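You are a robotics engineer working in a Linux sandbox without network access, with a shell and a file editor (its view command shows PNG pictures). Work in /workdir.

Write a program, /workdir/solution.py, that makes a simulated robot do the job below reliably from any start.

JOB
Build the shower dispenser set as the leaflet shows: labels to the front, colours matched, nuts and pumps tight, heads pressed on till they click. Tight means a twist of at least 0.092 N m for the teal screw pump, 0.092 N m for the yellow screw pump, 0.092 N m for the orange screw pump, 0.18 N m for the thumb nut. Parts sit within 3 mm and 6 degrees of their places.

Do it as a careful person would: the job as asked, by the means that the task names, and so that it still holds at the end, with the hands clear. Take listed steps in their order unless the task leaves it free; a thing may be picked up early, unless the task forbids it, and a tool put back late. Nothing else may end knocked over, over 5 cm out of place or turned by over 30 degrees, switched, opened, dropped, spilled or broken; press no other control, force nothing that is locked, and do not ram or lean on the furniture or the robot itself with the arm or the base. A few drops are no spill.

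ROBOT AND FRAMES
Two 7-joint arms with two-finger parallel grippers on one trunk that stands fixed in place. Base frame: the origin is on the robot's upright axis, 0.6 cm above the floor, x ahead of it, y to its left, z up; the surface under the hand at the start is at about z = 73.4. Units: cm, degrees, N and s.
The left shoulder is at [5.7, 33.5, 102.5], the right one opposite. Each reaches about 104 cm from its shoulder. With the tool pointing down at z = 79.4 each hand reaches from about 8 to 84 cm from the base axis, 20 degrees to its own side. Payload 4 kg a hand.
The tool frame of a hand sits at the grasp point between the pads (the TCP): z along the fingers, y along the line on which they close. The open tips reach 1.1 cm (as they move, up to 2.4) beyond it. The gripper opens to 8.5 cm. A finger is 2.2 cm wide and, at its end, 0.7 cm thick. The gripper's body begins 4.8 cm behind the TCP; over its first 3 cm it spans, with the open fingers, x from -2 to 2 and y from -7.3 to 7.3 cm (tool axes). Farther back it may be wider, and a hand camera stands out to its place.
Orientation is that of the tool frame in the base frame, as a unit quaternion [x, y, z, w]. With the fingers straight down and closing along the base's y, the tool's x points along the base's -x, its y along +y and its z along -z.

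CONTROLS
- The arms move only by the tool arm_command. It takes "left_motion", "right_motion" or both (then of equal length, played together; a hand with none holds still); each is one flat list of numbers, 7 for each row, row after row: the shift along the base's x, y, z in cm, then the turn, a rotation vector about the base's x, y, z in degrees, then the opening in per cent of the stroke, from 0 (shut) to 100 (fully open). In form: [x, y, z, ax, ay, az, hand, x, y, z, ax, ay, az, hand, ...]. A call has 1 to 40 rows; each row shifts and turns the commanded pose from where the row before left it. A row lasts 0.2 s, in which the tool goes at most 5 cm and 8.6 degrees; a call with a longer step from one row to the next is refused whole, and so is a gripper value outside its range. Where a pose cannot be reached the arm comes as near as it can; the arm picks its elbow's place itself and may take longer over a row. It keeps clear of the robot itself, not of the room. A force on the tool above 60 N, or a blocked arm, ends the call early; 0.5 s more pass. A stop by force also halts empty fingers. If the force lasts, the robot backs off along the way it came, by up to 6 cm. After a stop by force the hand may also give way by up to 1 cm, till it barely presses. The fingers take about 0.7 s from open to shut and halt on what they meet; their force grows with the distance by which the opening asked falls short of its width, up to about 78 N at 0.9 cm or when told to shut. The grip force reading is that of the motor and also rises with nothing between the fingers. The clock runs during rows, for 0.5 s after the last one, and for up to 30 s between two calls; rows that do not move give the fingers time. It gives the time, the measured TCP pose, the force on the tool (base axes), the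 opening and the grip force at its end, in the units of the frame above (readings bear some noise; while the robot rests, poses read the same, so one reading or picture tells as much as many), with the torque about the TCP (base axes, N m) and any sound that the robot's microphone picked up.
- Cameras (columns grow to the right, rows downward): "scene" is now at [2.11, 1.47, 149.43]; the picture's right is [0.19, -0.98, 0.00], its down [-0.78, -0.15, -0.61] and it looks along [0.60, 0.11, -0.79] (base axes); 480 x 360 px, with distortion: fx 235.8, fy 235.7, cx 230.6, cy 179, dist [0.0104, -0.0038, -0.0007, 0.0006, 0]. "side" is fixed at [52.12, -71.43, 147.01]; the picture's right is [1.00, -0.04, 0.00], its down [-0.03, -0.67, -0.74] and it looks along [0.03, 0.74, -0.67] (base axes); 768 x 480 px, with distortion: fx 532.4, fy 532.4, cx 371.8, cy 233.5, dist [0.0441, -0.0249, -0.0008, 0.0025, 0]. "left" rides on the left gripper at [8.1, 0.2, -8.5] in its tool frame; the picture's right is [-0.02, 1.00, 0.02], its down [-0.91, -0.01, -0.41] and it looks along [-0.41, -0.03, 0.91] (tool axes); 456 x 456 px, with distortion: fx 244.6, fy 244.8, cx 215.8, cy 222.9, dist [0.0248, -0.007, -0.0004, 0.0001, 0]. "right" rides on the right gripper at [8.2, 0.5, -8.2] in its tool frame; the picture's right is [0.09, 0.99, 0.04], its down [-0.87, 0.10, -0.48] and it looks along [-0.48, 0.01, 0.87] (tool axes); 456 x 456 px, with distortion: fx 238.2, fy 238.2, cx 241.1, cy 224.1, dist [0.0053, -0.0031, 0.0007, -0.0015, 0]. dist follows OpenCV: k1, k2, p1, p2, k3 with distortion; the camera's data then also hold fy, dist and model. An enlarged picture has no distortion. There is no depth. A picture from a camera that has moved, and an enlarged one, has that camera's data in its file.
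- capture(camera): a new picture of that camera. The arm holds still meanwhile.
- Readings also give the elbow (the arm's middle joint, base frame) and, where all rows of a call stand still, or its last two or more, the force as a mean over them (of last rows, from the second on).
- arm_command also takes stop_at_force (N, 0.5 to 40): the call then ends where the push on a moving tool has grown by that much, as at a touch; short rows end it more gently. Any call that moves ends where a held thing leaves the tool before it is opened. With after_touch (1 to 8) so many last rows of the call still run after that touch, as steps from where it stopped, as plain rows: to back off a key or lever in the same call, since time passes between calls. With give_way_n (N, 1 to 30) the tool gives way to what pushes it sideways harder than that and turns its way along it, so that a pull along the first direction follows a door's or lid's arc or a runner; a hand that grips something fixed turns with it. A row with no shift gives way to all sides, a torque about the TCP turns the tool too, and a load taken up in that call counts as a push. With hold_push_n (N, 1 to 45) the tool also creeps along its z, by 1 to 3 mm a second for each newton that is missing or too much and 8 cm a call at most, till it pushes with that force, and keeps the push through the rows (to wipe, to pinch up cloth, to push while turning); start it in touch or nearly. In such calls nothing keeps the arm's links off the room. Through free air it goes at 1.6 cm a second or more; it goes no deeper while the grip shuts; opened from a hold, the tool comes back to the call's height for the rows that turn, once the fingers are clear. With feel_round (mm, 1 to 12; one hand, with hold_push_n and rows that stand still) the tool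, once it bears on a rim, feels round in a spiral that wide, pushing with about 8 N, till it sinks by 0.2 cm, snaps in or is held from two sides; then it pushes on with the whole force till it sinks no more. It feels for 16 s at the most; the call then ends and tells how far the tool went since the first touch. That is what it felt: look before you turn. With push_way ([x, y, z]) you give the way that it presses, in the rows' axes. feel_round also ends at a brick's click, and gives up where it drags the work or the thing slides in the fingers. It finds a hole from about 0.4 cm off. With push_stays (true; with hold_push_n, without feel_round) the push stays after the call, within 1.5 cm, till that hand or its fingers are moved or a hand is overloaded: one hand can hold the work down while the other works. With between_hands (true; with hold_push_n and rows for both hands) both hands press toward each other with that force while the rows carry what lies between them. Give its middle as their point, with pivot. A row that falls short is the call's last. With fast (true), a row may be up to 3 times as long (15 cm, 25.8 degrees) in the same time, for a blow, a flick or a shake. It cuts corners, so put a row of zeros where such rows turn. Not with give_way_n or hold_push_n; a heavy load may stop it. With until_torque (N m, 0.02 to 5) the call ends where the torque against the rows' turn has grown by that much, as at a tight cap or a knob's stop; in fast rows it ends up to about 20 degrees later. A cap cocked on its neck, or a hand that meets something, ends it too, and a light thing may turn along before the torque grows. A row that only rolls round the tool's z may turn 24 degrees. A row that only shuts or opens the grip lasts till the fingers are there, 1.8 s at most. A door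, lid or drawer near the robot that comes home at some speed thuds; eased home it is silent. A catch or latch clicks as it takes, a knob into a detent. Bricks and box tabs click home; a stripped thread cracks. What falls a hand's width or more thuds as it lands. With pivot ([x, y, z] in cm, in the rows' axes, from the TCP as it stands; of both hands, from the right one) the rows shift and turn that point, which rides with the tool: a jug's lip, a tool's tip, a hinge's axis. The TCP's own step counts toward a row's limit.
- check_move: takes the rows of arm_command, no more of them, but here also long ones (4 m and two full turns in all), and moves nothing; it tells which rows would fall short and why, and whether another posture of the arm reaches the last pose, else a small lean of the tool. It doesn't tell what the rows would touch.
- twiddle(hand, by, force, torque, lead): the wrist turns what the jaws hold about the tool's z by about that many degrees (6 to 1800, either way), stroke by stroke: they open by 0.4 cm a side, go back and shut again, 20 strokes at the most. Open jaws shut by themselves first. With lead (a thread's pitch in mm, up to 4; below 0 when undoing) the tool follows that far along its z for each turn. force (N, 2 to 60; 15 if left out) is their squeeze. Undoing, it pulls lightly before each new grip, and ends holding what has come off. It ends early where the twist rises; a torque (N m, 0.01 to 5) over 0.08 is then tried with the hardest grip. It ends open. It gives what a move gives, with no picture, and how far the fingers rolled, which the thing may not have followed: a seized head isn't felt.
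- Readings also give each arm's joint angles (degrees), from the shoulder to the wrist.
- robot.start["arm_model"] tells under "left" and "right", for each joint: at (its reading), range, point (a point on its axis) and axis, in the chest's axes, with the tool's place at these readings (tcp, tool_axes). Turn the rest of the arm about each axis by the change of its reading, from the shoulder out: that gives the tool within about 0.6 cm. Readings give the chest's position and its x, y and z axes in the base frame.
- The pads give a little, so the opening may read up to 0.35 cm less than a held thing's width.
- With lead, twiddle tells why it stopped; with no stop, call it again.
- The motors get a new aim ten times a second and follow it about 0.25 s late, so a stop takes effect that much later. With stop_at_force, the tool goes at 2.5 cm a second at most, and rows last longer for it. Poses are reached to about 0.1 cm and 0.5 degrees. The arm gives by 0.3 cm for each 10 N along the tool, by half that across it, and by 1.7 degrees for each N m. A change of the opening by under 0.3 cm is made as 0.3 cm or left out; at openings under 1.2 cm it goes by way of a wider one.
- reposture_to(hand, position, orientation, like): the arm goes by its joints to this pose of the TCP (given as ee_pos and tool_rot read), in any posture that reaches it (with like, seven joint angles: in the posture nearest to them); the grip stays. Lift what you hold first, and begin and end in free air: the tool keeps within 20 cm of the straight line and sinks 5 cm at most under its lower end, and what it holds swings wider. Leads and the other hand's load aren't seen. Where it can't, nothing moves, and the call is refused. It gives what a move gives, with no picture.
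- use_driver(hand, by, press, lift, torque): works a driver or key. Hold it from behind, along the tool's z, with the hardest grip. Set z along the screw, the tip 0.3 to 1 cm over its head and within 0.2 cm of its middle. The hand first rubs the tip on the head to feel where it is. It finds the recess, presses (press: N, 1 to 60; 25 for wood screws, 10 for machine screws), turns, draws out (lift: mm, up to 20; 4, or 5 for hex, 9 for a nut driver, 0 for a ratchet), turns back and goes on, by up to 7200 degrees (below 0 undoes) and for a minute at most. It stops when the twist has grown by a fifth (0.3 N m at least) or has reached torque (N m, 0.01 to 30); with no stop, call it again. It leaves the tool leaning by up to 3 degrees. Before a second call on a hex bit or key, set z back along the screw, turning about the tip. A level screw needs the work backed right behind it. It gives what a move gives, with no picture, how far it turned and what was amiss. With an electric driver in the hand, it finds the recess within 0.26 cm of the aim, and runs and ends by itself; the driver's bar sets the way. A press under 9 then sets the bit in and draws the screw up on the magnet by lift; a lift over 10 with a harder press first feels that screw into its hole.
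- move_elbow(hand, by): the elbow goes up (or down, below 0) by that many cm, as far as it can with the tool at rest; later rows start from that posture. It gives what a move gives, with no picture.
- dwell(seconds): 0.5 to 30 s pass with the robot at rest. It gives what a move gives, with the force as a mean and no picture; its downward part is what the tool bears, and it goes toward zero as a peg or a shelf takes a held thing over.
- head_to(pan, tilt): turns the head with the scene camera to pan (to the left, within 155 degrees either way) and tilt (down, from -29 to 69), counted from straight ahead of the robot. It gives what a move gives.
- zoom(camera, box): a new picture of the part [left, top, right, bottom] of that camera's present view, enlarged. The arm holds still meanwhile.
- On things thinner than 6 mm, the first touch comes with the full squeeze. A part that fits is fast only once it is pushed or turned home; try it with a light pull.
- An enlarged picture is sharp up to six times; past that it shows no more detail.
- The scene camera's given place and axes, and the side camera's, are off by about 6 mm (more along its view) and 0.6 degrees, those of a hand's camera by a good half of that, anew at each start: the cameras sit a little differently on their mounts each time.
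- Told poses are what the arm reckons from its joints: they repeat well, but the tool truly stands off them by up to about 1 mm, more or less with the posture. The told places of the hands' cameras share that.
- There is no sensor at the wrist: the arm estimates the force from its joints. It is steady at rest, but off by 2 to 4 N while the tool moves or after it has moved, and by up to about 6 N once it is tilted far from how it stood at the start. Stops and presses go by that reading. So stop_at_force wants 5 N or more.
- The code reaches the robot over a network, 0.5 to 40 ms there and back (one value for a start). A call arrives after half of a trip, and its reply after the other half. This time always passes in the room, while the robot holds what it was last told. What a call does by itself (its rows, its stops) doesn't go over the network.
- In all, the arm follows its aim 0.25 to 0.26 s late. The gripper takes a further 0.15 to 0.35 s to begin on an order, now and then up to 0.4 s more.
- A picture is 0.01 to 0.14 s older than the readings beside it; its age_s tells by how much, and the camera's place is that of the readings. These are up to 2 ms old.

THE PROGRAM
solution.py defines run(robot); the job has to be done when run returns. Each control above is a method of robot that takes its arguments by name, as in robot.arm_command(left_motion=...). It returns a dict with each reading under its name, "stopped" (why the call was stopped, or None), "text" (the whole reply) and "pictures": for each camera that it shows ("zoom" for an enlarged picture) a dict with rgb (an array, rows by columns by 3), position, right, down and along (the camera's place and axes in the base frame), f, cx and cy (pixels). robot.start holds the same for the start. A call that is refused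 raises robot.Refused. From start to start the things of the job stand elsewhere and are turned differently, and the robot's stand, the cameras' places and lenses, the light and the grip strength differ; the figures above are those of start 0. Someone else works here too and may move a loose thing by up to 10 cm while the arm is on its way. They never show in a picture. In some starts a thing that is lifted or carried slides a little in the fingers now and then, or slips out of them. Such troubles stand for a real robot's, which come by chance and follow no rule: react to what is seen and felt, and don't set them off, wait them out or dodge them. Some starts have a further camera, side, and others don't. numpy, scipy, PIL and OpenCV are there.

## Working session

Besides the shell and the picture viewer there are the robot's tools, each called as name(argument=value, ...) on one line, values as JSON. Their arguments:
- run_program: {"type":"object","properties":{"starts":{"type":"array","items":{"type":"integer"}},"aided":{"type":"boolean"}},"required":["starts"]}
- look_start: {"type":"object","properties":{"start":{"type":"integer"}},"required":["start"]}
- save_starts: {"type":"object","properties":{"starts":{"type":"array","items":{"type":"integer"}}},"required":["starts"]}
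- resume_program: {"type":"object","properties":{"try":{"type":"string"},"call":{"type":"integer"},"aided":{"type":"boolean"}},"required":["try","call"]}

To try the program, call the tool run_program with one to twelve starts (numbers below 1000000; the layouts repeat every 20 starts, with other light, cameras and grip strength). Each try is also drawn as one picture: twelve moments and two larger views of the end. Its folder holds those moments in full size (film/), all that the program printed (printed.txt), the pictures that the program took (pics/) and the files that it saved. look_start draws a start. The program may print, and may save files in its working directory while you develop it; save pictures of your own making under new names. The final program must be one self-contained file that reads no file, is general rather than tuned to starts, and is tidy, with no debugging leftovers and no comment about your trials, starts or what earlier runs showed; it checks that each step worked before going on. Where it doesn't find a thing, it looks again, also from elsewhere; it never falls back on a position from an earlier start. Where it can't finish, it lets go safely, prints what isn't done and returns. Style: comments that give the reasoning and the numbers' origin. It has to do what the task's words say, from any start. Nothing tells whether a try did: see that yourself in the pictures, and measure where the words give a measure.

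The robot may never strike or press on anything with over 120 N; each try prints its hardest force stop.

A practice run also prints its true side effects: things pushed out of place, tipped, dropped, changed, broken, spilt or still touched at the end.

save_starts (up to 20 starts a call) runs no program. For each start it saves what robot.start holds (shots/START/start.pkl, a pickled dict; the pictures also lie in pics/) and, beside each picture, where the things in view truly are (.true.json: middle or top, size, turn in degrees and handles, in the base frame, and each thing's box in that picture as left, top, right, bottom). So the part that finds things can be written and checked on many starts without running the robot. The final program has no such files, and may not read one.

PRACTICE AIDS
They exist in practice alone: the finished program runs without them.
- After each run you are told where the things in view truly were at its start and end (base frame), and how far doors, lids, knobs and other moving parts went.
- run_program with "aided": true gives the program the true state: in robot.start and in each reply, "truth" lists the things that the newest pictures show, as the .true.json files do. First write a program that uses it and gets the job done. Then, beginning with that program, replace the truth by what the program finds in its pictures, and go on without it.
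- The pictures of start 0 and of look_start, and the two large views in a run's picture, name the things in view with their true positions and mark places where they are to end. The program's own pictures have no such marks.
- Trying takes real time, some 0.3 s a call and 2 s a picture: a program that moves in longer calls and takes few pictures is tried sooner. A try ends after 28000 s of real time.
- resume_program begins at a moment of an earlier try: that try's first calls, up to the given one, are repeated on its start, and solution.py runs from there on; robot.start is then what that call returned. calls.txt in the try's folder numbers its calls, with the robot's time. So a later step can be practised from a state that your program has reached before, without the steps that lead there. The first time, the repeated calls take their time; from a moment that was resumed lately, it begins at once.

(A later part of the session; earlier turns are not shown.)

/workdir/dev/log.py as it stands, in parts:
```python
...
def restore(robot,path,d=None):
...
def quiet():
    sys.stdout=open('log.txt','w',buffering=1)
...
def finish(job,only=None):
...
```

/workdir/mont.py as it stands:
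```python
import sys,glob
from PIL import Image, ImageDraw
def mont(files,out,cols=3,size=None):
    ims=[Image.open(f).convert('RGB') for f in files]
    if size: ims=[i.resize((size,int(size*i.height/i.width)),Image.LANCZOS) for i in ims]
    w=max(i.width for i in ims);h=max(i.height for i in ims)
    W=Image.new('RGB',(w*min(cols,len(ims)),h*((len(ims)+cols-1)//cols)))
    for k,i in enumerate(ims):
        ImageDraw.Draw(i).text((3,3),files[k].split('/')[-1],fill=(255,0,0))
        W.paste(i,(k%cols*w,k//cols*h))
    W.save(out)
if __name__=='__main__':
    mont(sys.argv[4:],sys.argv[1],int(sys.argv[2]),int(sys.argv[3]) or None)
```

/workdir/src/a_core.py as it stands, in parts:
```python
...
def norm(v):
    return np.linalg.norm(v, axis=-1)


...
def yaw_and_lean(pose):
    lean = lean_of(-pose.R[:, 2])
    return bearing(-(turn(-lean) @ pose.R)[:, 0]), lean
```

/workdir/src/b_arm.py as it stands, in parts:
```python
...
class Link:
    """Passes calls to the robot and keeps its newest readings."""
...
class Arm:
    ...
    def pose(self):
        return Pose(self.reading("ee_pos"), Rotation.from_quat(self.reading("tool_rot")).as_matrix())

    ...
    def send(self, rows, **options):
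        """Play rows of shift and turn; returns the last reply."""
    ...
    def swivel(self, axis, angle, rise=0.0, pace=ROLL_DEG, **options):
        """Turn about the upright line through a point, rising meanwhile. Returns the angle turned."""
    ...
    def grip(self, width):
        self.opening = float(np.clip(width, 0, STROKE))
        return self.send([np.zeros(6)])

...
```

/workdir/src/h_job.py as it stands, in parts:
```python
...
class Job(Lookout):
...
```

```bash
cd /workdir && cat src/c_edges.py
```

```text
# ---------------------------------------------------------------- edge models

class Shape:
    """A thing in its own frame: points on its edges, and solids that hide what lies behind them."""

    def __init__(self, core=None, halo=None):
        self.core, self.halo = core, halo       # points that show the thing's own colour, and points that must not
        self.samples = np.zeros((0, 11))        # place, direction, outward way, rounding, weight
        self.boxes, self.drums = [], []

    def _add(self, places, ways, weight, rounding=0.0, outward=(0, 0, 0)):
        count = len(places)
        for side in {rounding, -rounding}:
            columns = [places, np.broadcast_to(ways, (count, 3)), np.broadcast_to(outward, (count, 3)),
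                       np.full((count, 1), side), np.full((count, 1), weight)]
            self.samples = np.vstack([self.samples, np.hstack(columns)])

    def line(self, a, b, count, weight=1.0, rounding=0.0, outward=(0, 0, 0)):
        """A straight edge. With a rounding, a to b is the axis of a rod whose outline is meant."""
        a, b = np.array(a, float), np.array(b, float)
        places = a + np.outer((np.arange(count) + 0.7) / (count + 0.4), b - a)
        self._add(places, unit(b - a), weight, rounding, unit(np.array(outward, float)))

    def frame(self, half_x, half_y, z, counts, at=(0, 0), weight=1.0, rounding=0.0, facing=1):
        """Four level edges; rounded ones belong to the top (facing 1) or the foot (-1) of a block."""
        half_x, half_y, z = half_x - rounding, half_y - rounding, z - facing * rounding
        x, y = at
        for s in (-1, 1):
            self.line((x - half_x, y + s * half_y, z), (x + half_x, y + s * half_y, z), counts[0],
                      weight, rounding, (0, s, facing))
            self.line((x + s * half_x, y - half_y, z), (x + s * half_x, y + half_y, z), counts[1],
                      weight, rounding, (s, 0, facing))

    def ring(self, radius, z, count, at=(0, 0), weight=1.0):
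        angles = 2 * np.pi * np.arange(count) / count
        spokes = np.stack([np.cos(angles), np.sin(angles), 0 * angles], 1)
        self._add(spokes * radius + [*at, z], np.cross(UP, spokes), weight)

    def box(self, half_x, half_y, foot, top, at=(0, 0)):
        self.boxes.append(np.array([[at[0] - half_x, at[1] - half_y, foot], [at[0] + half_x, at[1] + half_y, top]]))

    def drum(self, radius, foot, top, count, at=(0, 0), weight=1.0):
        """An upright cylinder: a solid, and its two flanks as edges."""
        self.drums.append((np.array(at, float), radius, foot, top))
        self.line((*at, foot), (*at, top), count, weight, radius)

    def holding(self, other, place):
        """This shape with another one added at a place."""
        shape = Shape(self.core, self.halo)
        shape.samples = np.vstack([self.samples, other.samples + np.pad(place, (0, 8))])
        shape.boxes = self.boxes + [box + place for box in other.boxes]
        shape.drums = self.drums + [(at + place[:2], radius, foot + place[2], top + place[2])
                                    for at, radius, foot, top in other.drums]
        return shape

    def hides(self, points, eye, swell=-0.03):
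        """Which points have one of the solids, grown by `swell`, between them and the eye."""
        ray = eye - points
        ray[np.abs(ray) < 1e-9] = 1e-9
        hidden = np.zeros(len(points), bool)

        def crosses(low, high):
            a, b = (low - swell - points) / ray, (high + swell - points) / ray
            return np.maximum(np.minimum(a, b).max(1), 0) < np.minimum(np.maximum(a, b).min(1), 1)

        if not (self.boxes or self.drums) or not crosses(*self.corners[[0, -1]]).any():
            return hidden
        for low, high in self.boxes:
            hidden |= crosses(low, high)
        for at, radius, foot, top in self.drums:
            off, flat = points[:, :2] - at, (ray[:, :2] ** 2).sum(1)
            nearest = -(off * ray[:, :2]).sum(1) / flat
            half = np.sqrt(np.maximum(nearest ** 2 - ((off ** 2).sum(1) - (radius + swell) ** 2) / flat, 0))
            a, b = (foot - swell - points[:, 2]) / ray[:, 2], (top + swell - points[:, 2]) / ray[:, 2]
            enter = np.maximum(np.maximum(nearest - half, np.minimum(a, b)), 0)
            hidden |= enter < np.minimum(np.minimum(nearest + half, np.maximum(a, b)), 1)
        return hidden

    def distance(self, points):
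        """From each point to the nearest solid, below 0 inside one."""
        beyond = [np.maximum(low - points, points - high) for low, high in self.boxes]
        beyond += [np.stack([norm(points[:, :2] - at) - radius, foot - points[:, 2], points[:, 2] - top], 1)
                   for at, radius, foot, top in self.drums]
        beyond = np.array(beyond)
        return (norm(np.maximum(beyond, 0)) + np.minimum(beyond.max(2), 0)).min(0)

    def corners(self):
        """The corners of the box round all solids."""
        ends = np.vstack(self.boxes + [[[*(at - radius), foot], [*(at + radius), top]] for at, radius, foot, top in self.drums])
        return np.array(list(itertools.product(*zip(ends.min(0), ends.max(0)))))

    def outline(self, eye):
        """Places, directions and weights of the edges as seen from the eye; hidden ones weigh nothing."""
        places, ways, outward = self.samples[:, 0:3], self.samples[:, 3:6], self.samples[:, 6:9]
        rounding, weights = self.samples[:, 9:10], self.samples[:, 10]
        offset = rounding * unit(np.cross(ways, eye - places))
        outermost = (offset * outward).sum(1) >= 0.7 * norm(offset) * norm(outward)
        places = places + offset
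        return places, ways, weights * (outermost & ~self.hides(places, eye))


class Body:
    """A shape at a pose and a size."""

    def __init__(self, shape, pose, size=1.0):
        self.shape, self.pose, self.size = shape, pose, size

    def __call__(self, points):
        return self.pose(np.asarray(points, float) * self.size)

    def local(self, points):
        return self.pose.inv()(points) / self.size

    def at(self, pose):
        return Body(self.shape, pose, self.size)

    @property
    def corners(self):
        return self(self.shape.corners)

    def distance(self, points):
        return self.shape.distance(self.local(points)) * self.size

    @property
    def middle(self):
        return self(self.shape.core.mean(0))

    @property
    def foot(self):
        """The height of its lowest point."""
        edges = self.shape.samples
        level = norm((edges[:, 3:6] @ self.pose.R.T)[:, :2])
        return (self(edges[:, :3])[:, 2] - self.size * abs(edges[:, 9]) * level).min()

    def around(self, margin):
        return np.vstack([self.corners + margin * way for way in np.vstack([np.eye(3), -np.eye(3)])])

    def put_on(self, z):
        return self.at(self.pose.raised(z - self.foot))

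    def hides(self, points, eye, swell):
        return self.shape.hides(self.local(points), self.local(eye), swell)

    def trace(self, view):
        """The edges in a view: places, pixels, normals in the picture and weights (0 where hidden)."""
        places, ways, weights = self.shape.outline(self.local(view.pose.p))
        places = self(places)
        pixels = view.project(places)
        along = unit(view.project(places + 0.01 * ways @ self.pose.R.T) - pixels)
        weights[weights > 0] *= view.shows(places[weights > 0])
        return places, pixels, along[:, ::-1] * [1, -1], weights


def sample(image, pixels):
    """Values of an image at an array of pixel places, 0 outside it."""
    flat = np.asarray(pixels, np.float32).reshape(-1, 2)
    count = len(flat)
    rows = np.resize(flat, (count // 1024 + 1, 1024, 2))        # remap wants a map of modest sides
    values = cv2.remap(image, rows, None, cv2.INTER_LINEAR)
    return values.reshape(-1, *image.shape[2:])[:count].reshape(pixels.shape[:-1] + image.shape[2:])


class Edges:
    """Colour gradients of a picture, with the level below which they are only grain."""

    def __init__(self, rgb):
        smooth = cv2.GaussianBlur(rgb.astype(np.float32), (0, 0), 0.8)
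        self.dx = cv2.Sobel(smooth, cv2.CV_32F, 1, 0, scale=1 / 8)
        self.dy = cv2.Sobel(smooth, cv2.CV_32F, 0, 1, scale=1 / 8)
        self.grain = 1.0 + 1.5 * float(np.median(norm(self.dx[::4, ::4])))
        self.fields = {}

    def nearest(self, pixels, normals, reach):
        """Along each normal: the way to the likeliest edge within reach, and its clearness (0 to 1)."""
        steps = np.arange(-np.ceil(reach) - 1, np.ceil(reach) + 2)
        along = normals[:, ::-1] * [1, -1]
        spots = (pixels[:, None, None] + steps[:, None, None] * normals[:, None, None]
                 + np.array([-2.0, 0, 2.0])[:, None] * along[:, None, None])
        dx, dy = sample(self.dx, spots).mean(2), sample(self.dy, spots).mean(2)
        across = norm(dx * normals[:, None, :1] + dy * normals[:, None, 1:])
        askew = norm(dx * along[:, None, :1] + dy * along[:, None, 1:])[:, 1:-1]
        before, peak, after = across[:, :-2], across[:, 1:-1], across[:, 2:]
        clear = peak ** 2 / (peak ** 2 + (1.5 * self.grain) ** 2) * ((peak >= before) & (peak > after))
        # A sharpened picture rings beside strong edges, so much weaker neighbours count for less.
        clear *= (askew < 0.5 * peak) * np.minimum(1, 3 * peak / (peak.max(1, keepdims=True) + 1e-6))
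        best = np.argmax(clear * np.exp(-(steps[1:-1] / reach) ** 2), 1)
        rows = np.arange(len(best))
        a, b, c = before[rows, best], peak[rows, best], after[rows, best]
        return steps[best + 1] + np.clip((c - a) / np.maximum(2 * (2 * b - a - c), 1e-6), -1, 1), clear[rows, best]

    def field(self, blur):
        """Thin edges as vectors at twice their angle, spread by `blur` pixels and at most 1 long."""
        if 0 not in self.fields:
            xx, yy, xy = (self.dx ** 2).sum(2), (self.dy ** 2).sum(2), (self.dx * self.dy).sum(2)
            doubled = np.dstack([xx - yy, 2 * xy])
            power = norm(doubled)
            angle = np.arctan2(doubled[..., 1], doubled[..., 0]) / 2
            here = np.dstack(np.meshgrid(*map(np.arange, power.shape[::-1])))
            normal = np.dstack([np.cos(angle), np.sin(angle)])
            ridge = (power >= sample(power, here + normal)) & (power > sample(power, here - normal))
            self.fields[0] = (doubled * (ridge / (power + (2 * self.grain) ** 2))[..., None]).astype(np.float32)
        blur = 1.25 ** round(np.log(max(blur, 1.0)) / np.log(1.25))     # few steps, as each is kept
        if blur not in self.fields:
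            spread = cv2.GaussianBlur(self.fields[0], (0, 0), blur) * np.float32(blur * 2.5)
            self.fields[blur] = spread / np.maximum(norm(spread), 1)[..., None]
        return self.fields[blur]


# ---------------------------------------------------------------- fitting a body to pictures
#
# A "doubt" lists how far off a first guess may be: shifts along x, y, z (cm), turns about
# x, y, z (degrees) and the size (a fraction). A zero keeps that figure as it is.

def changed(body, change, pivot):
    return Body(body.shape, body.pose.turned(change[3:6], pivot).moved(change[:3]), body.size * (1 + change[6]))


def pixels_per_cm(view, places):
    return view.f / max(float(np.median((places - view.pose.p) @ view.pose.R[:, 2])), 1.0)


def match(body, view, changes, pivot, blur, paint=None, most=160):
    """How well the body, changed in each of these ways, lies on edges (and on its own colour)."""
    places, _, normals, weights = body.trace(view)
    chosen = np.flatnonzero(weights)
    if len(chosen) < 8:
        return np.zeros(len(changes))
    chosen = chosen[np.linspace(0, len(chosen) - 1, min(most, len(chosen))).astype(int)]
    turns = Rotation.from_rotvec(changes[:, 3:6], degrees=True).as_matrix().transpose(0, 2, 1)

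    def spots(points):
        grown = (points - body.pose.p) * (1 + changes[:, 6, None, None]) + body.pose.p
        return view.project((grown - pivot) @ turns + pivot + changes[:, None, :3])

    x, y = normals[chosen].T
    field = sample(view.edges.field(blur * pixels_per_cm(view, places[chosen])), spots(places[chosen]))
    agreement = np.maximum(field[..., 0] * (x * x - y * y) + field[..., 1] * 2 * x * y, 0)
    score = agreement @ weights[chosen] / weights[chosen].sum()
    if paint:
        score = (score + sample(view.paints[paint], spots(body(body.shape.core))).mean(1)) / 2
        if body.shape.halo is not None:
            score -= sample(view.paints[paint], spots(body(body.shape.halo))).mean(1) / 2
    return score


def search(body, views, doubt, pivot, paint, count=1200):
    """The best few poses within the doubt: random tries, narrowed round the best as the blur shrinks."""
    radius = np.percentile(norm(body(body.shape.samples[:, :3]) - pivot), 80)
    lever = np.array([1, 1, 1, *[np.radians(radius)] * 3, radius])      # cm that a unit of each change moves an edge
    finest = 1.2 / max(pixels_per_cm(view, body.pose.p[None]) for view in views)
    blur = max((doubt * lever).max() / 7, finest)
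    random = np.random.default_rng(0)
    changes = np.vstack([np.zeros(7), random.uniform(-1, 1, (2 * count, 7)) * doubt])
    for _ in range(2 + int(np.log(blur / finest) / np.log(1.6) + 0.99)):
        scores = sum(match(body, view, changes, pivot, max(blur, finest), paint) for view in views)
        best = []
        for change in changes[np.argsort(-scores)[:300]]:
            if len(best) < 12 and all(norm((change - other) * lever) > blur for other in best):
                best.append(change)
        steps = random.normal(size=(count, 7)) * np.minimum(doubt / 2, blur / lever) * random.uniform(0.3, 1.3, (count, 1))
        changes = np.clip(np.vstack([best, np.resize(best, (count, 7)) + steps]), -1.3 * doubt, 1.3 * doubt)
        blur = max(blur / 1.6, 0.7 * finest)
    distinct = [change for change in best if norm((change - best[0]) * lever) > 2.5 * finest]
    return best[:1] + distinct[:2]


def misfits(body, view, reach):
    """Compare the body's edges with the nearest ones in the view. For each visible edge point, returns its place,
    its misfit, what a shift of the point along x, y and z does to that, its weight and the clearness of its edge.
    """
    places, pixels, normals, weights = body.trace(view)
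    places, pixels, normals, weights = (a[weights > 0] for a in (places, pixels, normals, weights))
    if len(places) < 8:
        return np.zeros((0, 3)), np.zeros(0), np.zeros((0, 3)), np.zeros(0), np.zeros(0)
    miss, clear = view.edges.nearest(pixels, normals, reach)
    slant = -((pixels - view.centre) * normals).sum(1, keepdims=True)
    pull = np.hstack([view.f * normals, slant]) @ view.pose.R.T / ((places - view.pose.p) @ view.pose.R[:, 2:])
    # One unit of misfit: a pixel, or the 0.02 cm to which models and arm poses are good.
    unit_miss = max(1.0, 0.02 * pixels_per_cm(view, places))
    return places, miss / unit_miss, pull / unit_miss, weights, clear


def effects(places, pull, pivot, origin):
    """What each of the seven figures of a change does to the misfits."""
    return np.hstack([pull, np.radians(np.cross(places - pivot, pull)), (pull * (places - origin)).sum(1, keepdims=True)])


def robust_step(rows, misses, trust, reach, doubt, change):
    """The change, improved by least squares that ignore far misses, and the weight left to each miss."""
    free, step = doubt > 0, np.zeros(len(doubt))
    prior, used = 1 / doubt[free] ** 2, rows[:, free]
    for _ in range(6):
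        weights = trust / (1 + ((misses - rows @ step) / (0.6 * reach)) ** 2) ** 2
        step[free] = np.linalg.solve(used.T @ (used * weights[:, None]) + np.diag(prior),
                                     used.T @ (weights * misses) - prior * change[free])
    return change + step, weights


def polish(body, views, doubt, pivot, change):
    """Pull the body onto the nearest edges. Returns it and the share of its edges found."""
    for reach in (4, 3, 2, 2):
        now = changed(body, change, pivot)
        places, misses, pull, weights, clear = map(np.concatenate, zip(*(misfits(now, view, reach) for view in views)))
        if not len(places):
            return body, 0.0
        rows = effects(places, pull, pivot + change[:3], now.pose.p)
        change, found = robust_step(rows, misses, weights * clear, reach, doubt, change)
    return changed(body, change, pivot), float(found.sum() / weights.sum())


def align(body, views, doubt, pivot=None, paint=None):
    """Fit a body to the views. Returns it with the share of its edges that were found."""
    doubt = np.array(doubt, float)
    pivot = body.pose.p if pivot is None else np.asarray(pivot, float)
    return max((polish(body, views, doubt, pivot, change) for change in search(body, views, doubt, pivot, paint)),
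               key=lambda fitted: fitted[1])


def adjust_cameras(body, cameras):
    """Fit a body on the table and the hand cameras' mounts together.

    Each camera comes as its views of its own pads and of the body. The pads fix its place, but its aim only
    to 0.3 degrees; views of one body from all round fix the aim. Returns the body, and each camera's
    correction in its tool frame.
    """
    # The unknowns: a change of the body, one of each camera, and the arm's own error at each view.
    doubt = np.r_[[1, 1, 1, 0, 0, 2, 0.03], ([0.5] * 6 + [0]) * len(cameras),
                  [0.03] * 3 * sum(len(views) for _, views in cameras)]
    change = np.zeros(len(doubt))

    def correction(k):
        return Pose(change[7 * k:7 * k + 3], turn(change[7 * k + 3:7 * k + 6]))

    for reach in (5, 4, 3, 2, 2, 2):
        now, terms, column = changed(body, change[:7], body.pose.p), [], 7 + 7 * len(cameras)
        for k, (pad_views, views) in enumerate(cameras, 1):
            for view in pad_views + views:
                of_body, seen = view in views, copy.copy(view)
                seen.pose = view.tool @ correction(k) @ view.tool.inv() @ view.pose
                if of_body:
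                    seen.pose = seen.pose.moved(change[column:column + 3])
                places, misses, pull, weights, clear = misfits(now if of_body else Body(pads_shape(view.width), view.tool), seen, reach)
                rows = np.zeros((len(places), len(change)))
                rows[:, 7 * k:7 * k + 7] = -effects(view.tool.inv()(places), pull @ view.tool.R, 0, 0)
                if of_body:
                    rows[:, :7], rows[:, column:column + 3] = effects(places, pull, now.pose.p, now.pose.p), -pull
                    column += 3
                terms.append((rows, misses, weights * clear * (1 if of_body else 0.3)))
        change, _ = robust_step(*map(np.concatenate, zip(*terms)), reach, doubt, change)
    return changed(body, change[:7], body.pose.p), [correction(k + 1) for k in range(len(cameras))]
```

```bash
cd /workdir && ls runs | tail -8; ls runs/021_start6 | grep -v fit | head -60; grep -n "SETBACK\|saved\|UNWIND\|^teal\|^plan\|inspect\|survey" runs/021_start6/log.txt | cut -c1-220 | tail -50
```

```text
019_start1
019_start2
019_start32
020_start32
021_start1
021_start2
021_start32
021_start6
calls.txt
film
film.png
insp112.pkl
insp113.pkl
insp114.pkl
insp115.pkl
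insp116.pkl
insp117.pkl
insp118.pkl
insp119.pkl
insp120.pkl
insp121.pkl
insp122.pkl
insp123.pkl
insp126.pkl
insp129.pkl
insp132.pkl
insp135.pkl
insp138.pkl
log.txt
over004.pkl
over111.pkl
over125.pkl
over128.pkl
over131.pkl
over134.pkl
over137.pkl
pics
printed.txt
solution.py
start.pkl
state_bamboo_grid.pkl
state_drip_dish.pkl
state_first_thumb_nut.pkl
state_lock_bar.pkl
state_orange_flask.pkl
state_orange_pump.pkl
state_ready.pkl
state_sb1.pkl
state_sb2.pkl
state_sb3.pkl
state_sb4.pkl
state_sb5.pkl
state_sb6.pkl
state_sb7.pkl
state_second_thumb_nut.pkl
state_teal_flask.pkl
state_teal_pump.pkl
state_yellow_flask.pkl
state_yellow_pump.pkl
154:plan yellow pump right cost 0.2 w 2.9 lean 0  to [51.06  9.23 84.5 ] yaw 89 tilt 0
171:== saved yellow_pump call 568 t 946.2
172:plan orange pump right cost 0.2 w 2.9 lean 0  to [51.    2.89 84.5 ] yaw 59 tilt 0
189:== saved orange_pump call 642 t 1065.4
190:plan teal head right cost 0.3 w 2.2 lean 0  to [51.19 15.59 86.95] yaw -91 tilt 0
194:SETBACK   File "solution.py", line 1406, in cruise     arm.move(*self.bench.route(arm, pose))     ~~~~~~~~^^^^^^^^^^^^^^^^^^^^^^^^^^^^^^   File "solution.py", line 300, in move     reply = self.send(self.rows_through
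195:== saved sb1 call 652 t 1080.6
196:teal head: it slipped out of the fingers
198:teal head(1) 0.23; teal head(3) 0.26; survey fit111 ('teal', 'yellow', 'orange') missing ['teal head'] doubtful ['carton', 'teal head']
199:teal head(4) 0.00; teal head(4) 0.00; inspect fit112 teal head None
200:UNWIND right [ -6.9  55.1 -80.3  85.6  54.1  84.9  86.3] [ 14.6  11.4   4.1  82.3  -0.8  86.3 -10.7]
201:teal head(4) 0.00; teal head(4) 0.00; inspect fit113 teal head None
202:teal head(4) 0.00; teal head(4) 0.00; inspect fit114 teal head None
203:teal head(4) 0.17; teal head(4) 0.34; inspect fit115 teal head [ 59.67 -25.72  74.77] yaw 156 tilt 90
204:teal head(4) 0.21; teal head(4) 0.24; inspect fit116 teal head None
205:teal head(4) 0.00; teal head(4) 0.00; inspect fit117 teal head None
206:teal head(4) 0.00; teal head(4) 0.00; inspect fit118 teal head None
207:teal head(4) 0.00; teal head(4) 0.00; inspect fit119 teal head None
208:teal head(4) 0.00; teal head(4) 0.00; inspect fit120 teal head None
209:teal head(4) 0.00; teal head(4) 0.00; inspect fit121 teal head None
210:teal head(4) 0.00; teal head(4) 0.00; inspect fit122 teal head None
211:teal head(4) 0.00; teal head(4) 0.00; inspect fit123 teal head None
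212:SETBACK   File "solution.py", line 2095, in _install     try: _inst(self,part,place)          ~~~~~^^^^^^^^^^^^^^^^^   File "solution.py", line 1929, in install     self.find(part, self.last_seen)     ~~~~~~~~~^^^^^^
213:== saved sb2 call 746 t 1311.0
214:teal head: it is nowhere to be seen
216:teal head(1) 0.29; teal head(3) 0.30; survey fit125 ('teal', 'yellow', 'orange') missing [] doubtful ['carton', 'teal head']
217:teal head(4) 0.00; teal head(4) 0.17; inspect fit126 teal head [ 59.87 -26.42  75.79] yaw 169 tilt 91
218:SETBACK   File "solution.py", line 1767, in fetch     grasp = bench.plan_move(part, bench.free_places(part, max(level - 1, 0)), kind.lift)   File "solution.py", line 2038, in g     r=f(self,*a,**k); after(self,r,*a);
219:== saved sb3 call 767 t 1374.1
220:teal head: neither arm can take it there
222:teal head(1) 0.26; teal head(3) 0.30; survey fit128 ('teal', 'yellow', 'orange') missing [] doubtful ['carton', 'teal head']
223:teal head(4) 0.00; teal head(4) 0.20; inspect fit129 teal head [ 59.9  -26.42  75.77] yaw 170 tilt 90
224:SETBACK   File "solution.py", line 1767, in fetch     grasp = bench.plan_move(part, bench.free_places(part, max(level - 1, 0)), kind.lift)   File "solution.py", line 2038, in g     r=f(self,*a,**k); after(self,r,*a);
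225:== saved sb4 call 788 t 1441.8
226:teal head: neither arm can take it there
228:teal head(1) 0.27; teal head(3) 0.30; survey fit131 ('teal', 'yellow', 'orange') missing [] doubtful ['carton', 'teal head']
229:teal head(4) 0.00; teal head(4) 0.20; inspect fit132 teal head [ 59.88 -26.42  75.77] yaw -13 tilt 90
230:SETBACK   File "solution.py", line 1767, in fetch     grasp = bench.plan_move(part, bench.free_places(part, max(level - 1, 0)), kind.lift)   File "solution.py", line 2038, in g     r=f(self,*a,**k); after(self,r,*a);
231:== saved sb5 call 809 t 1510.6
232:teal head: neither arm can take it there
234:teal head(1) 0.27; teal head(3) 0.28; survey fit134 ('teal', 'yellow', 'orange') missing [] doubtful ['carton', 'teal head']
235:teal head(4) 0.00; teal head(4) 0.20; inspect fit135 teal head [ 59.9  -26.42  75.81] yaw -13 tilt 90
236:SETBACK   File "solution.py", line 1767, in fetch     grasp = bench.plan_move(part, bench.free_places(part, max(level - 1, 0)), kind.lift)   File "solution.py", line 2038, in g     r=f(self,*a,**k); after(self,r,*a);
237:== saved sb6 call 830 t 1575.3
238:teal head: neither arm can take it there
240:teal head(1) 0.26; teal head(3) 0.30; survey fit137 ('teal', 'yellow', 'orange') missing [] doubtful ['carton', 'teal head']
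241:teal head(4) 0.00; teal head(4) 0.19; inspect fit138 teal head [ 59.9  -26.42  75.79] yaw -13 tilt 90
242:SETBACK   File "solution.py", line 1767, in fetch     grasp = bench.plan_move(part, bench.free_places(part, max(level - 1, 0)), kind.lift)   File "solution.py", line 2038, in g     r=f(self,*a,**k); after(self,r,*a);
243:== saved sb7 call 851 t 1639.4
244:teal head: neither arm can take it there
```

```bash
cd /workdir && sed -n 190,196p runs/021_start6/log.txt | cut -c1-400; python mont.py pics/m.png 1 1600 runs/021_start6/fit115.jpg runs/021_start6/fit116.jpg runs/021_start6/fit126.jpg
```

```text
plan teal head right cost 0.3 w 2.2 lean 0  to [51.19 15.59 86.95] yaw -91 tilt 0
   fit108 look q=0.76 d [-0.02 -0.11  0.    0.    0.    0.32] at [ 43.98 -29.87  73.69] yaw -140.4 size 1.027 0.2s
   fit109 look q=0.67 d [ 0.02 -0.03  0.    0.    0.   -0.11] at [ 44.   -29.9   73.69] yaw -140.5 size 1.027 0.2s
   #652 t=1081 arm_command {} r [46.86, -11.53, 93.8] F [-0.3, -1.1, -1.2] M [0.05, 0.08, -0.11] w 0.0 31.2 stopped in row 10 (right hand): the held thing left the tool; the commanded pose is now the measured one
SETBACK   File "solution.py", line 1406, in cruise     arm.move(*self.bench.route(arm, pose))     ~~~~~~~~^^^^^^^^^^^^^^^^^^^^^^^^^^^^^^   File "solution.py", line 300, in move     reply = self.send(self.rows_through(way, step) + [np.zeros(6)] * 2)   File "solution.py", line 291, in send     raise Slip("it slipped out of the fingers", self.pose.p) 
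== saved sb1 call 652 t 1080.6
teal head: it slipped out of the fingers
```

View /workdir/pics/m.png

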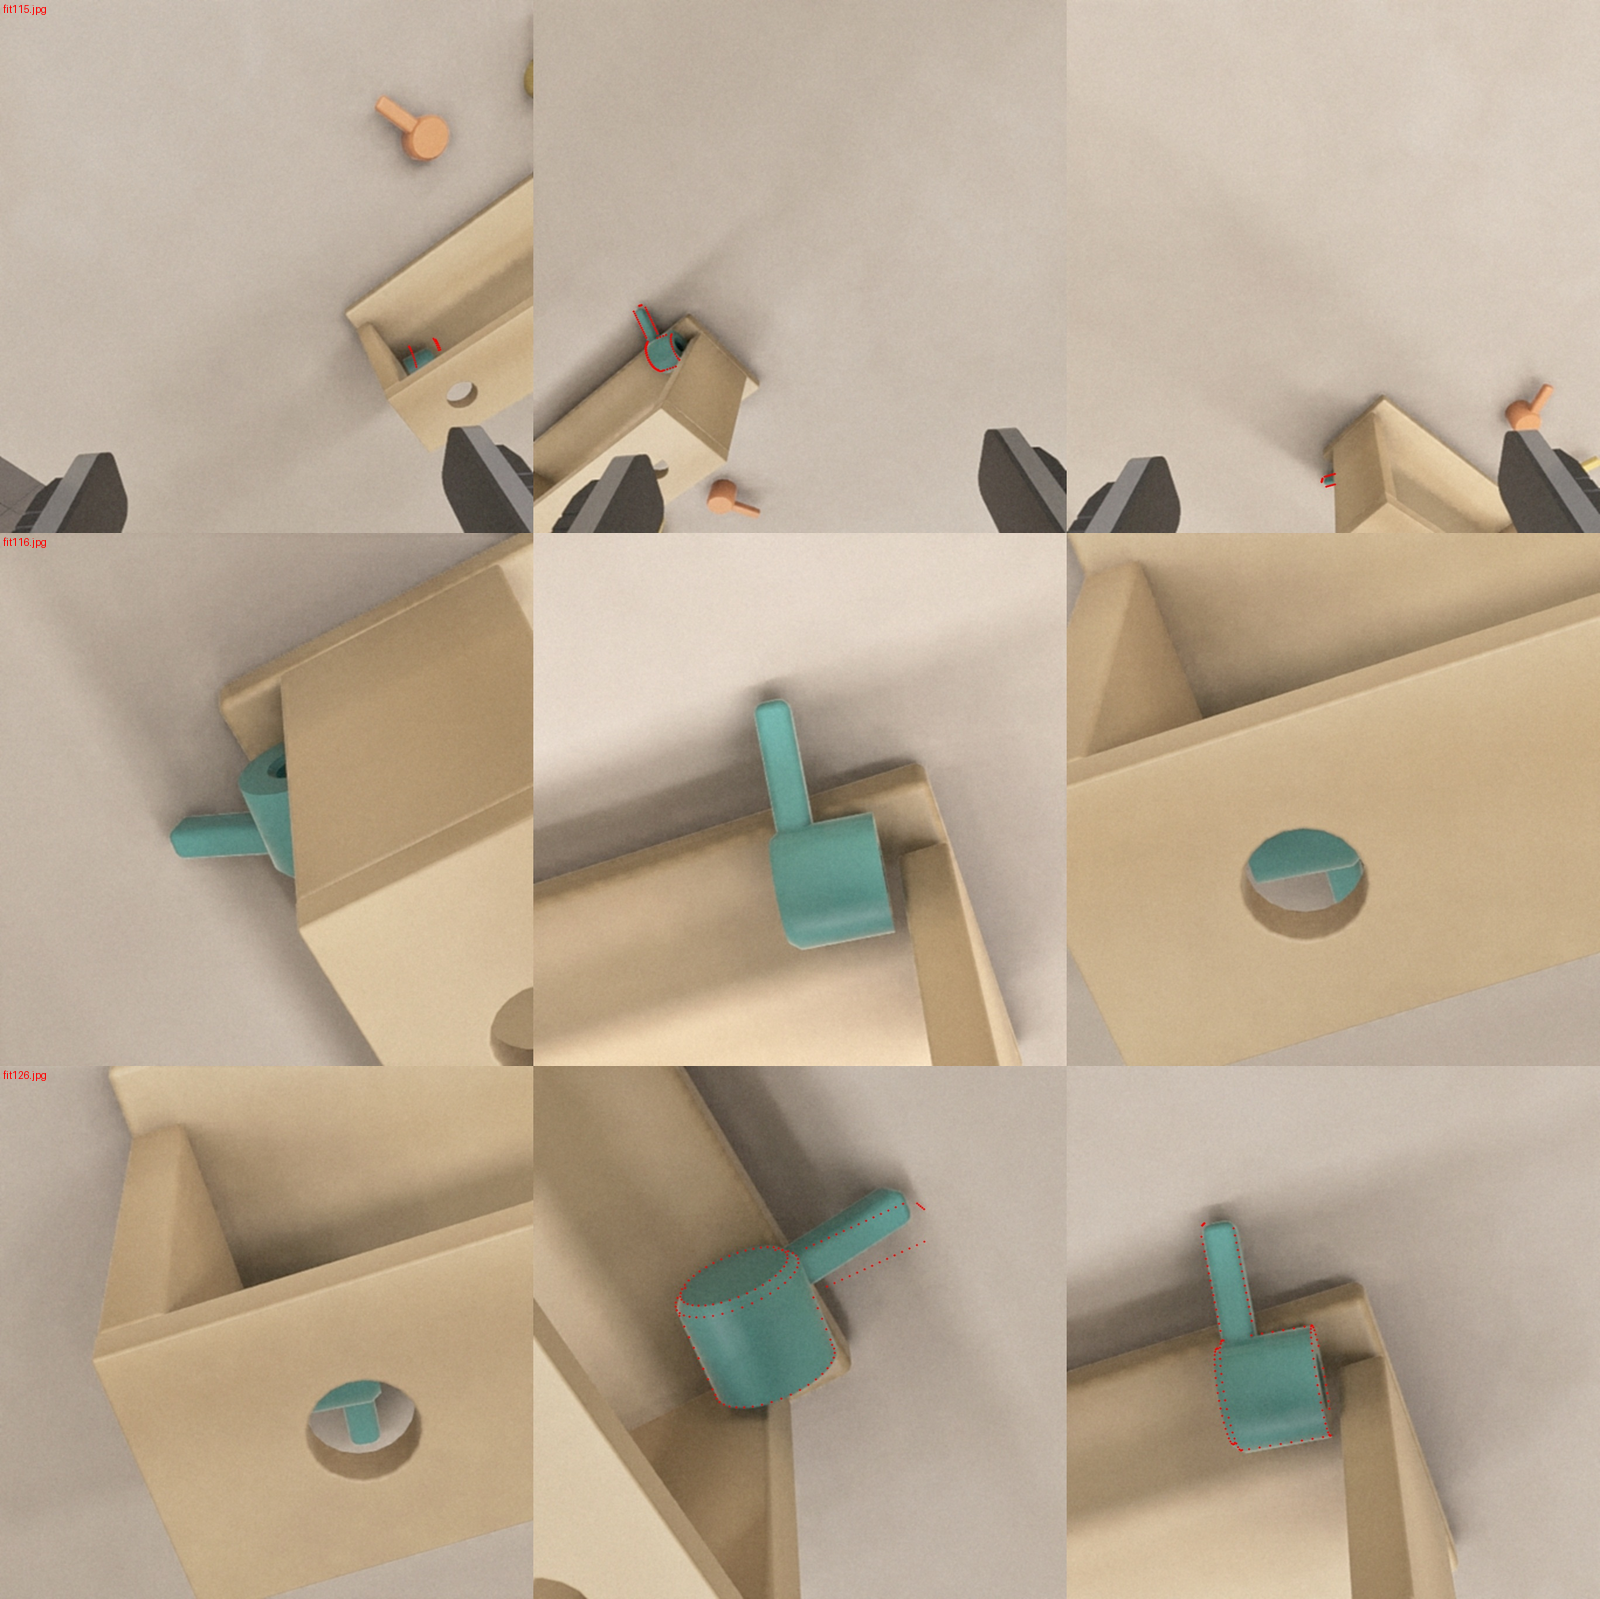

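```bash
cd /workdir && grep -H "left the tool" runs/*/log.txt runs/*/printed.txt | cut -c1-150; for s in 1 2 32 6; do echo "== $s"; grep -c UNWIND runs/021_start$s/log.txt; grep "nip went\|^screw\|^check\|press \|RELAY" runs/021_start$s/log.txt | sed 's/  */ /g' | cut -c1-110; done
```

```text
runs/016_start0/log.txt:   #284 t=411 arm_command {} l [62.56, -5.78, 93.44] F [-1.3, 1.3, 1.7] M [-0.21, -0.26, 0.2] w 0.0 45.4 stopped in row 5 (lef
runs/016_start0/log.txt:SETBACK second thumb nut the left arm was stopped: stopped in row 5 (left hand): the held thing left the tool; the commanded p
runs/021_start2/log.txt:   #54 t=119 arm_command {} l [40.67, -3.74, 91.66] F [-1.8, -0.3, 0.0] M [0.07, -0.24, 0.02] w 0.0 35.8 stopped in row 4 (lef
runs/021_start6/log.txt:   #652 t=1081 arm_command {} r [46.86, -11.53, 93.8] F [-0.3, -1.1, -1.2] M [0.05, 0.08, -0.11] w 0.0 31.2 stopped in row 10 
runs/016_start0/printed.txt:SETBACK second thumb nut the left arm was stopped: stopped in row 5 (left hand): the held thing left the tool; the command
== 1
3
check drip dish True [ 0.01 -0.09 0.02] yaw -0 tilt 0
check bamboo grid True [0.01 0.06 0.11] yaw -0 tilt 0
check teal flask True [ 0.03 -0.01 0.08] yaw 0 tilt 0
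check yellow flask True [-0. -0.01 0.08] yaw -0 tilt 0
check orange flask True [-0.01 -0.02 0.06] yaw -0 tilt 0
check lock bar True [ 0.05 -0.1 -0.03] yaw 180 tilt 1
screw left 260 lean 0
 nip went 259 twist 0.42 turned [2060]
check first thumb nut True [-0.05 -0.03 0.04] yaw 30 tilt 1
screw left 260 lean 0
 nip went 10 twist 0.35 turned [2060]
check second thumb nut True [-0.05 0.03 0. ] yaw 30 tilt 1
screw right 260 lean 0
 nip went 240 twist 0.11 turned [780]
 nip went 37 twist 0.48 turned [1040]
check teal pump True [-0.02 -0.02 -0.02] yaw 150 tilt 1
screw right 260 lean 0
 nip went 240 twist 0.12 turned [780]
 nip went 24 twist 0.55 turned [1040]
check yellow pump True [-0. 0.01 0.03] yaw 60 tilt 0
screw right 260 lean 0
 nip went 240 twist 0.08 turned [781]
 nip went 19 twist 0.55 turned [1041]
check orange pump True [0.01 0. 0.02] yaw 30 tilt 0
 press True [ 0.02 0.02 -0.07 -0.11 -0.07 -0.12] [-0.2 -0.6 4.4]
check teal head True [0.04 0.02 0.03] yaw 0 tilt 1
 press True [-0.02 0.02 0.02 0.07 -0.05 -0.01] [-1.4 -1.5 3.3]
check yellow head True [-0.01 -0.02 0.03] yaw -0 tilt 0
 press True [ 0.05 -0. 0.02 -0.27 -0.34 0.21] [-1.2 0.1 3.6]
check orange head True [-0.01 -0.02 0.05] yaw 0 tilt 1
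== 2
1
check drip dish True [ 0.04 -0.12 0.15] yaw -180 tilt 0
check bamboo grid True [ 0.05 0.05 -0.03] yaw -0 tilt 0
check teal flask True [-0.03 0.14 -0.02] yaw 1 tilt 0
check yellow flask True [ 0.03 0.07 -0.03] yaw -1 tilt 0
check orange flask True [0. 0.1 0.02] yaw -0 tilt 1
check lock bar True [-0.04 -0.02 -0.05] yaw -0 tilt 1
screw left 260 lean 0
 nip went 51 twist 0.10 turned [2060]
 nip went 145 twist 0.48 turned [2111]
check first thumb nut True [ 0.04 -0.05 -0.1 ] yaw 0 tilt 3
screw left 260 lean 0
 nip went 188 twist 0.30 turned [2060]
check second thumb nut True [-0.03 0.03 -0.03] yaw 0 tilt 2
screw right 260 lean 0
 nip went 152 twist 0.53 turned [781]
check teal pump True [ 0. 0.02 -0.03] yaw 30 tilt 0
screw right 260 lean 0
 nip went 138 twist 0.38 turned [780]
check yellow pump True [-0. 0.04 -0.02] yaw -0 tilt 0
screw right 260 lean 0
 nip went 185 twist 0.45 turned [780]
check orange pump True [-0.01 0.05 -0.03] yaw 30 tilt 0
 press True [-0.02 0.03 0.02 0.18 0.09 -0.02] [ 1. -0.5 3.9]
check teal head True [ 0.01 -0.02 0.01] yaw -0 tilt 0
 press True [ 0.02 -0.06 -0.06 0.14 -0.09 0.05] [0.9 1.9 3. ]
check yellow head True [-0.05 0.01 -0.02] yaw 0 tilt 1
 press True [ 0.01 0.02 0. -0.19 0.07 -0.29] [-0.1 -1.6 4.4]
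check orange head True [0.06 0. 0.06] yaw -0 tilt 0
== 32
0
check drip dish True [ 0.02 -0.08 0.05] yaw 0 tilt 0
check bamboo grid True [-0.05 -0.04 0.01] yaw -180 tilt 0
check teal flask True [-0.09 -0.03 0.04] yaw -0 tilt 1
check yellow flask True [-0.03 0.04 0.01] yaw 0 tilt 0
check orange flask True [0.03 0.01 0.1 ] yaw -0 tilt 0
check lock bar True [ 0.01 -0.06 0.02] yaw -0 tilt 1
screw left 260 lean 0
 nip went 226 twist 0.66 turned [2060]
check first thumb nut True [0.04 0.03 0.06] yaw 60 tilt 1
screw right 260 lean 0
 nip went 219 twist 0.70 turned [2060]
check second thumb nut True [0.02 0.08 0.12] yaw 90 tilt 0
screw left 260 lean 0
 nip went 241 twist 0.00 turned [781]
 nip went 100 twist 0.79 turned [1041]
check teal pump True [0.02 0.07 0.09] yaw -180 tilt 0
screw left 260 lean 0
 nip went 240 twist 0.00 turned [781]
 nip went 89 twist 0.70 turned [1041]
check yellow pump True [0.02 0.01 0.01] yaw 120 tilt 0
screw right 260 lean 0
 nip went 241 twist 0.01 turned [781]
 nip went 104 twist 0.59 turned [1041]
check orange pump True [-0.02 0.04 0.06] yaw 150 tilt 0
 press True [ 0.05 0.06 0.05 -0.22 -0.09 0.01] [ 0.3 -0.5 1.7]
check teal head True [0.03 0.01 0.11] yaw 0 tilt 0
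 press True [ 0.03 -0.08 -0.01 0.15 0.3 -0.12] [1.2 0.3 2.6]
check yellow head True [ 0.04 -0.01 0.08] yaw -0 tilt 1
 press True [ 0.02 -0. -0. 0.25 -0.15 0.31] [ 0.9 0.2 -0.2]
check orange head True [ 0.03 -0. 0.07] yaw 1 tilt 1
== 6
4
check drip dish True [ 0.04 -0.09 0.09] yaw 0 tilt 0
check bamboo grid True [-0. 0.02 0.08] yaw 180 tilt 1
check teal flask True [-0.01 -0.05 0.07] yaw 1 tilt 0
check yellow flask True [0.03 0. 0.06] yaw -0 tilt 0
check orange flask True [-0.06 0. 0.05] yaw -0 tilt 0
check lock bar True [ 0.07 -0.06 -0.02] yaw -180 tilt 1
screw left 260 lean 0
 nip went 260 twist 0.10 turned [2060]
 nip went 24 twist 0.45 turned [2320]
check first thumb nut True [-0.02 -0.02 0. ] yaw 150 tilt 2
screw left 260 lean 0
 nip went 19 twist 0.38 turned [2060]
check second thumb nut True [-0. 0.05 -0.02] yaw 120 tilt 2
screw right 260 lean 0
 nip went 65 twist -0.08 turned [781]
 nip went 260 twist -0.01 turned [865]
 nip went 44 twist 0.31 turned [1125]
check teal pump True [-0.02 0.03 0. ] yaw -30 tilt 0
screw right 260 lean 0
 nip went 240 twist -0.05 turned [780]
 nip went 114 twist 0.35 turned [1040]
check yellow pump True [-0.01 0.04 0.03] yaw -180 tilt 1
screw right 260 lean 0
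 nip went 240 twist 0.07 turned [780]
 nip went 119 twist 0.23 turned [1040]
check orange pump True [-0.01 0.05 0.05] yaw 150 tilt 1
```

View /workdir/runs/021_start2/film.png

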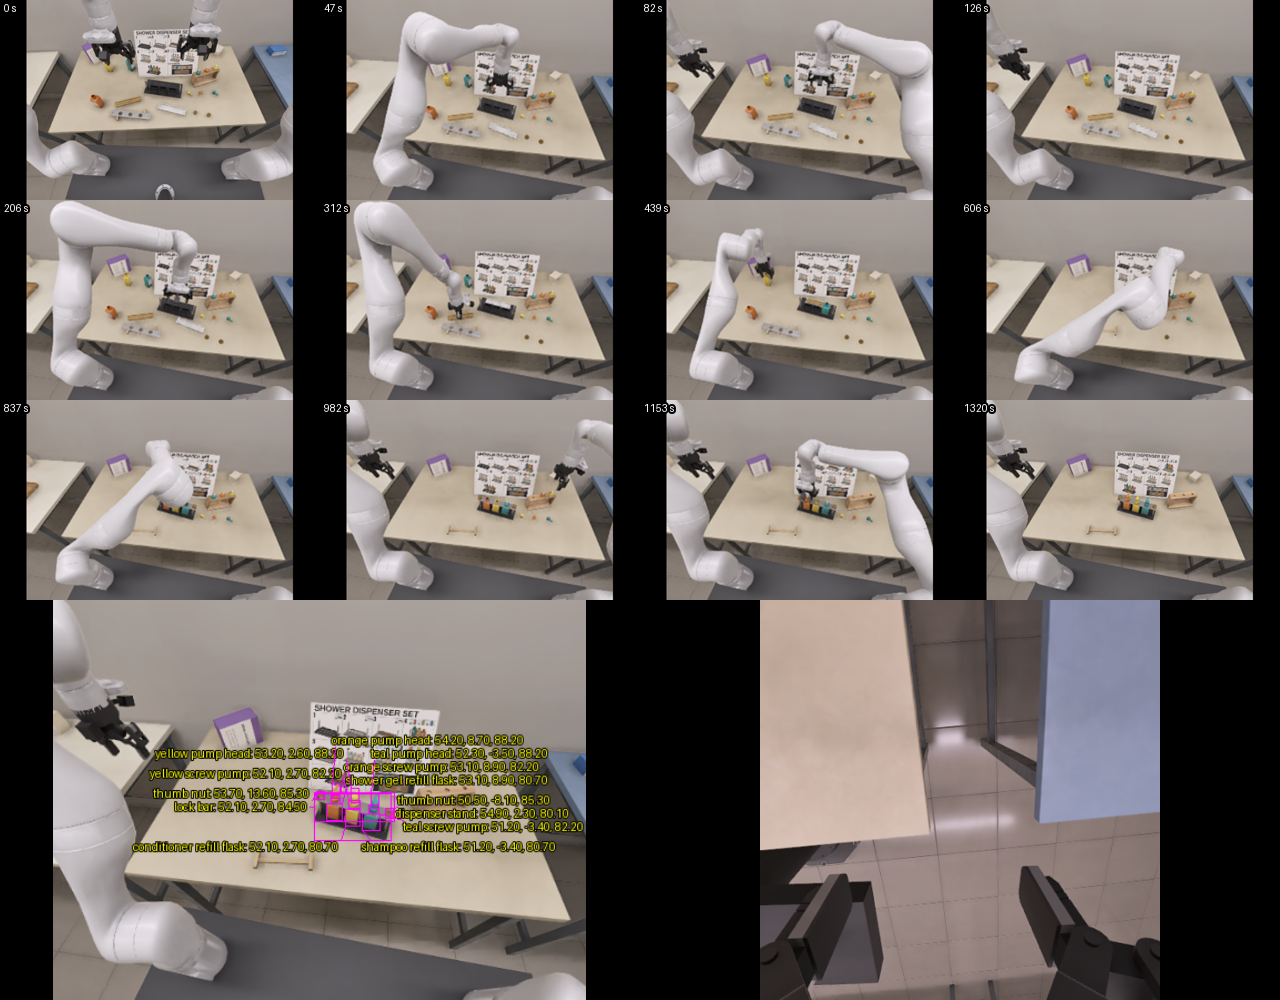

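```bash
cd /workdir && grep "saved" runs/021_start6/log.txt | head -12; cat > dev/x3.py <<'EOF'
def run(robot):
    quiet()
    job=restore(robot,'/workdir/runs/021_start6/state_first_thumb_nut.pkl')
    cur=[None]
    c0=Link.call
    def c1(self,name,**a):
        r=c0(self,name,**a)
        if name=='arm_command' and cur[0] is not None:
            side='left' if 'left_motion' in a else 'right'; m=np.array(a[side+'_motion']).reshape(-1,7)
            ts=[t for t in r.get('truth',[]) if ('nut' in t['name'] or 'screw' in t['name']) and norm(np.array(t['centre'][:2])-cur[0][:2])<1]
            st=[t for t in r.get('truth',[]) if 'stand' in t['name']]
            arm=job.arms[side=='right']
            print('%4d dz %.1f rz %6.1f op %3.0f| yaw %7.2f z %.2f'%(_CALLS[0],m[:,2].sum(),m[:,5].sum(),m[-1,6],yaw_and_lean(arm.pose)[0],arm.pose.p[2]),'F',r[side+'_contact_force'],'Mz',r[side+'_moment'][2],'w',r[side+'_grip_width'],r[side+'_gripper_force'],[(t['yaw'],t['foot_top_z'][0]) for t in ts],[t['yaw'] for t in st],'STOP' if r['stopped'] else '',r.get('heard',''))
        return r
    Link.call=c1
    s0=Job.screw
    def s1(self,part,at_hand):
        cur[0]=part.body.pose.p
        arm=s0(self,part,at_hand); w=part.body.size*part.kind.holds[0][2]
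        for k in range(2):
            print('-- again'); arm.swivel(arm.pose.p,40)
            press=np.array([0,0,-0.6,0,0,0])
            arm.grip(0)
            if k==0: arm.send([press])
            for _ in range(6): arm.swivel(arm.pose.p,-2.5)
            arm.send([np.zeros(6)]*3)
            if k==0: arm.send([-press])
            arm.send([np.zeros(6)]*3)
            arm.grip(w+0.8); arm.send([np.zeros(6)]*3)
        cur[0]=None
        return arm
    Job.screw=s1
    finish(job,'teal pump')
EOF
./mk x3
```

```text
== saved ready call 42 t 80.7
== saved drip_dish call 73 t 140.4
== saved bamboo_grid call 98 t 170.9
== saved teal_flask call 126 t 217.0
== saved yellow_flask call 166 t 277.3
== saved orange_flask call 194 t 322.9
== saved lock_bar call 221 t 358.6
== saved first_thumb_nut call 322 t 529.8
== saved second_thumb_nut call 402 t 674.3
== saved teal_pump call 499 t 823.9
== saved yellow_pump call 568 t 946.2
== saved orange_pump call 642 t 1065.4
```

```bash
cd /workdir; tail -32 solution.py | head -5; ls runs | tail -3
```

```text
    quiet()
    job=restore(robot,'/workdir/runs/021_start6/state_first_thumb_nut.pkl')
    cur=[None]
    c0=Link.call
    def c1(self,name,**a):
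021_start2
021_start32
021_start6
```

resume_program(try="021_start6", call=322, aided=true)

```text
start 6: the program ran to its end; ended at 866 s after 211 calls; force stops 0; side effects: none; picture: runs/022_start6/film.png
truly, at the start (base frame, cm): dispenser stand middle [48.2, 9.2, 79.6], turned -91.0 degrees; shampoo refill flask middle [62.4, 47.1, 79.3], turned 63.0 degrees; conditioner refill flask middle [63.9, 13.9, 79.3], turned 169.0 degrees; shower gel refill flask middle [56.7, 28.7, 79.3], turned 43.0 degrees; lock bar middle [46.0, 45.8, 74.8], turned -63.0 degrees; drip dish middle [32.2, 24.7, 74.4], turned 70.0 degrees; bamboo drip grid middle [29.5, -6.5, 74.4], turned 76.0 degrees; thumb nut middle [37.5, -4.8, 74.3], turned -99.0 degrees; thumb nut middle [37.9, -15.4, 74.3], turned -92.0 degrees; teal screw pump middle [57.5, -24.3, 81.2], turned -46.0 degrees; yellow screw pump middle [58.6, -11.6, 81.2], turned -32.0 degrees; orange screw pump middle [58.1, -18.0, 81.2], turned 59.0 degrees; teal pump head middle [43.3, -29.0, 74.6], turned -140.0 degrees; yellow pump head middle [49.9, -9.9, 74.6], turned -109.0 degrees; orange pump head middle [47.6, -18.0, 74.6], turned -49.0 degrees; pump rack middle [58.1, -18.0, 78.8], turned -95.0 degrees
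truly, at the end (base frame, cm): dispenser stand middle [48.2, 9.3, 79.6], turned -91.0 degrees; shampoo refill flask middle [51.2, 15.6, 80.3], turned -92.0 degrees; conditioner refill flask middle [51.0, 9.2, 80.3], turned -91.0 degrees; shower gel refill flask middle [51.0, 2.9, 80.3], turned -91.0 degrees; lock bar middle [51.0, 9.2, 84.2], turned -91.0 degrees; drip dish middle [45.1, 9.3, 75.4], turned -91.0 degrees; bamboo drip grid middle [45.2, 9.3, 75.8], turned 89.0 degrees; thumb nut middle [50.9, -2.1, 85.0], turned -108.0 degrees; thumb nut middle [51.2, 20.6, 85.0], turned -83.0 degrees; teal screw pump middle [51.2, 15.6, 81.8], turned -76.0 degrees; yellow screw pump middle [58.6, -11.6, 81.2], turned -32.0 degrees; orange screw pump middle [58.1, -18.0, 81.2], turned 59.0 degrees; teal pump head middle [43.3, -29.0, 74.6], turned -140.0 degrees; yellow pump head middle [49.9, -9.9, 74.6], turned -109.0 degrees; orange pump head middle [47.6, -18.0, 74.6], turned -49.0 degrees; lock bar rest middle [46.4, 45.7, 74.4], turned -95.0 degrees
DONE [] 520s
```

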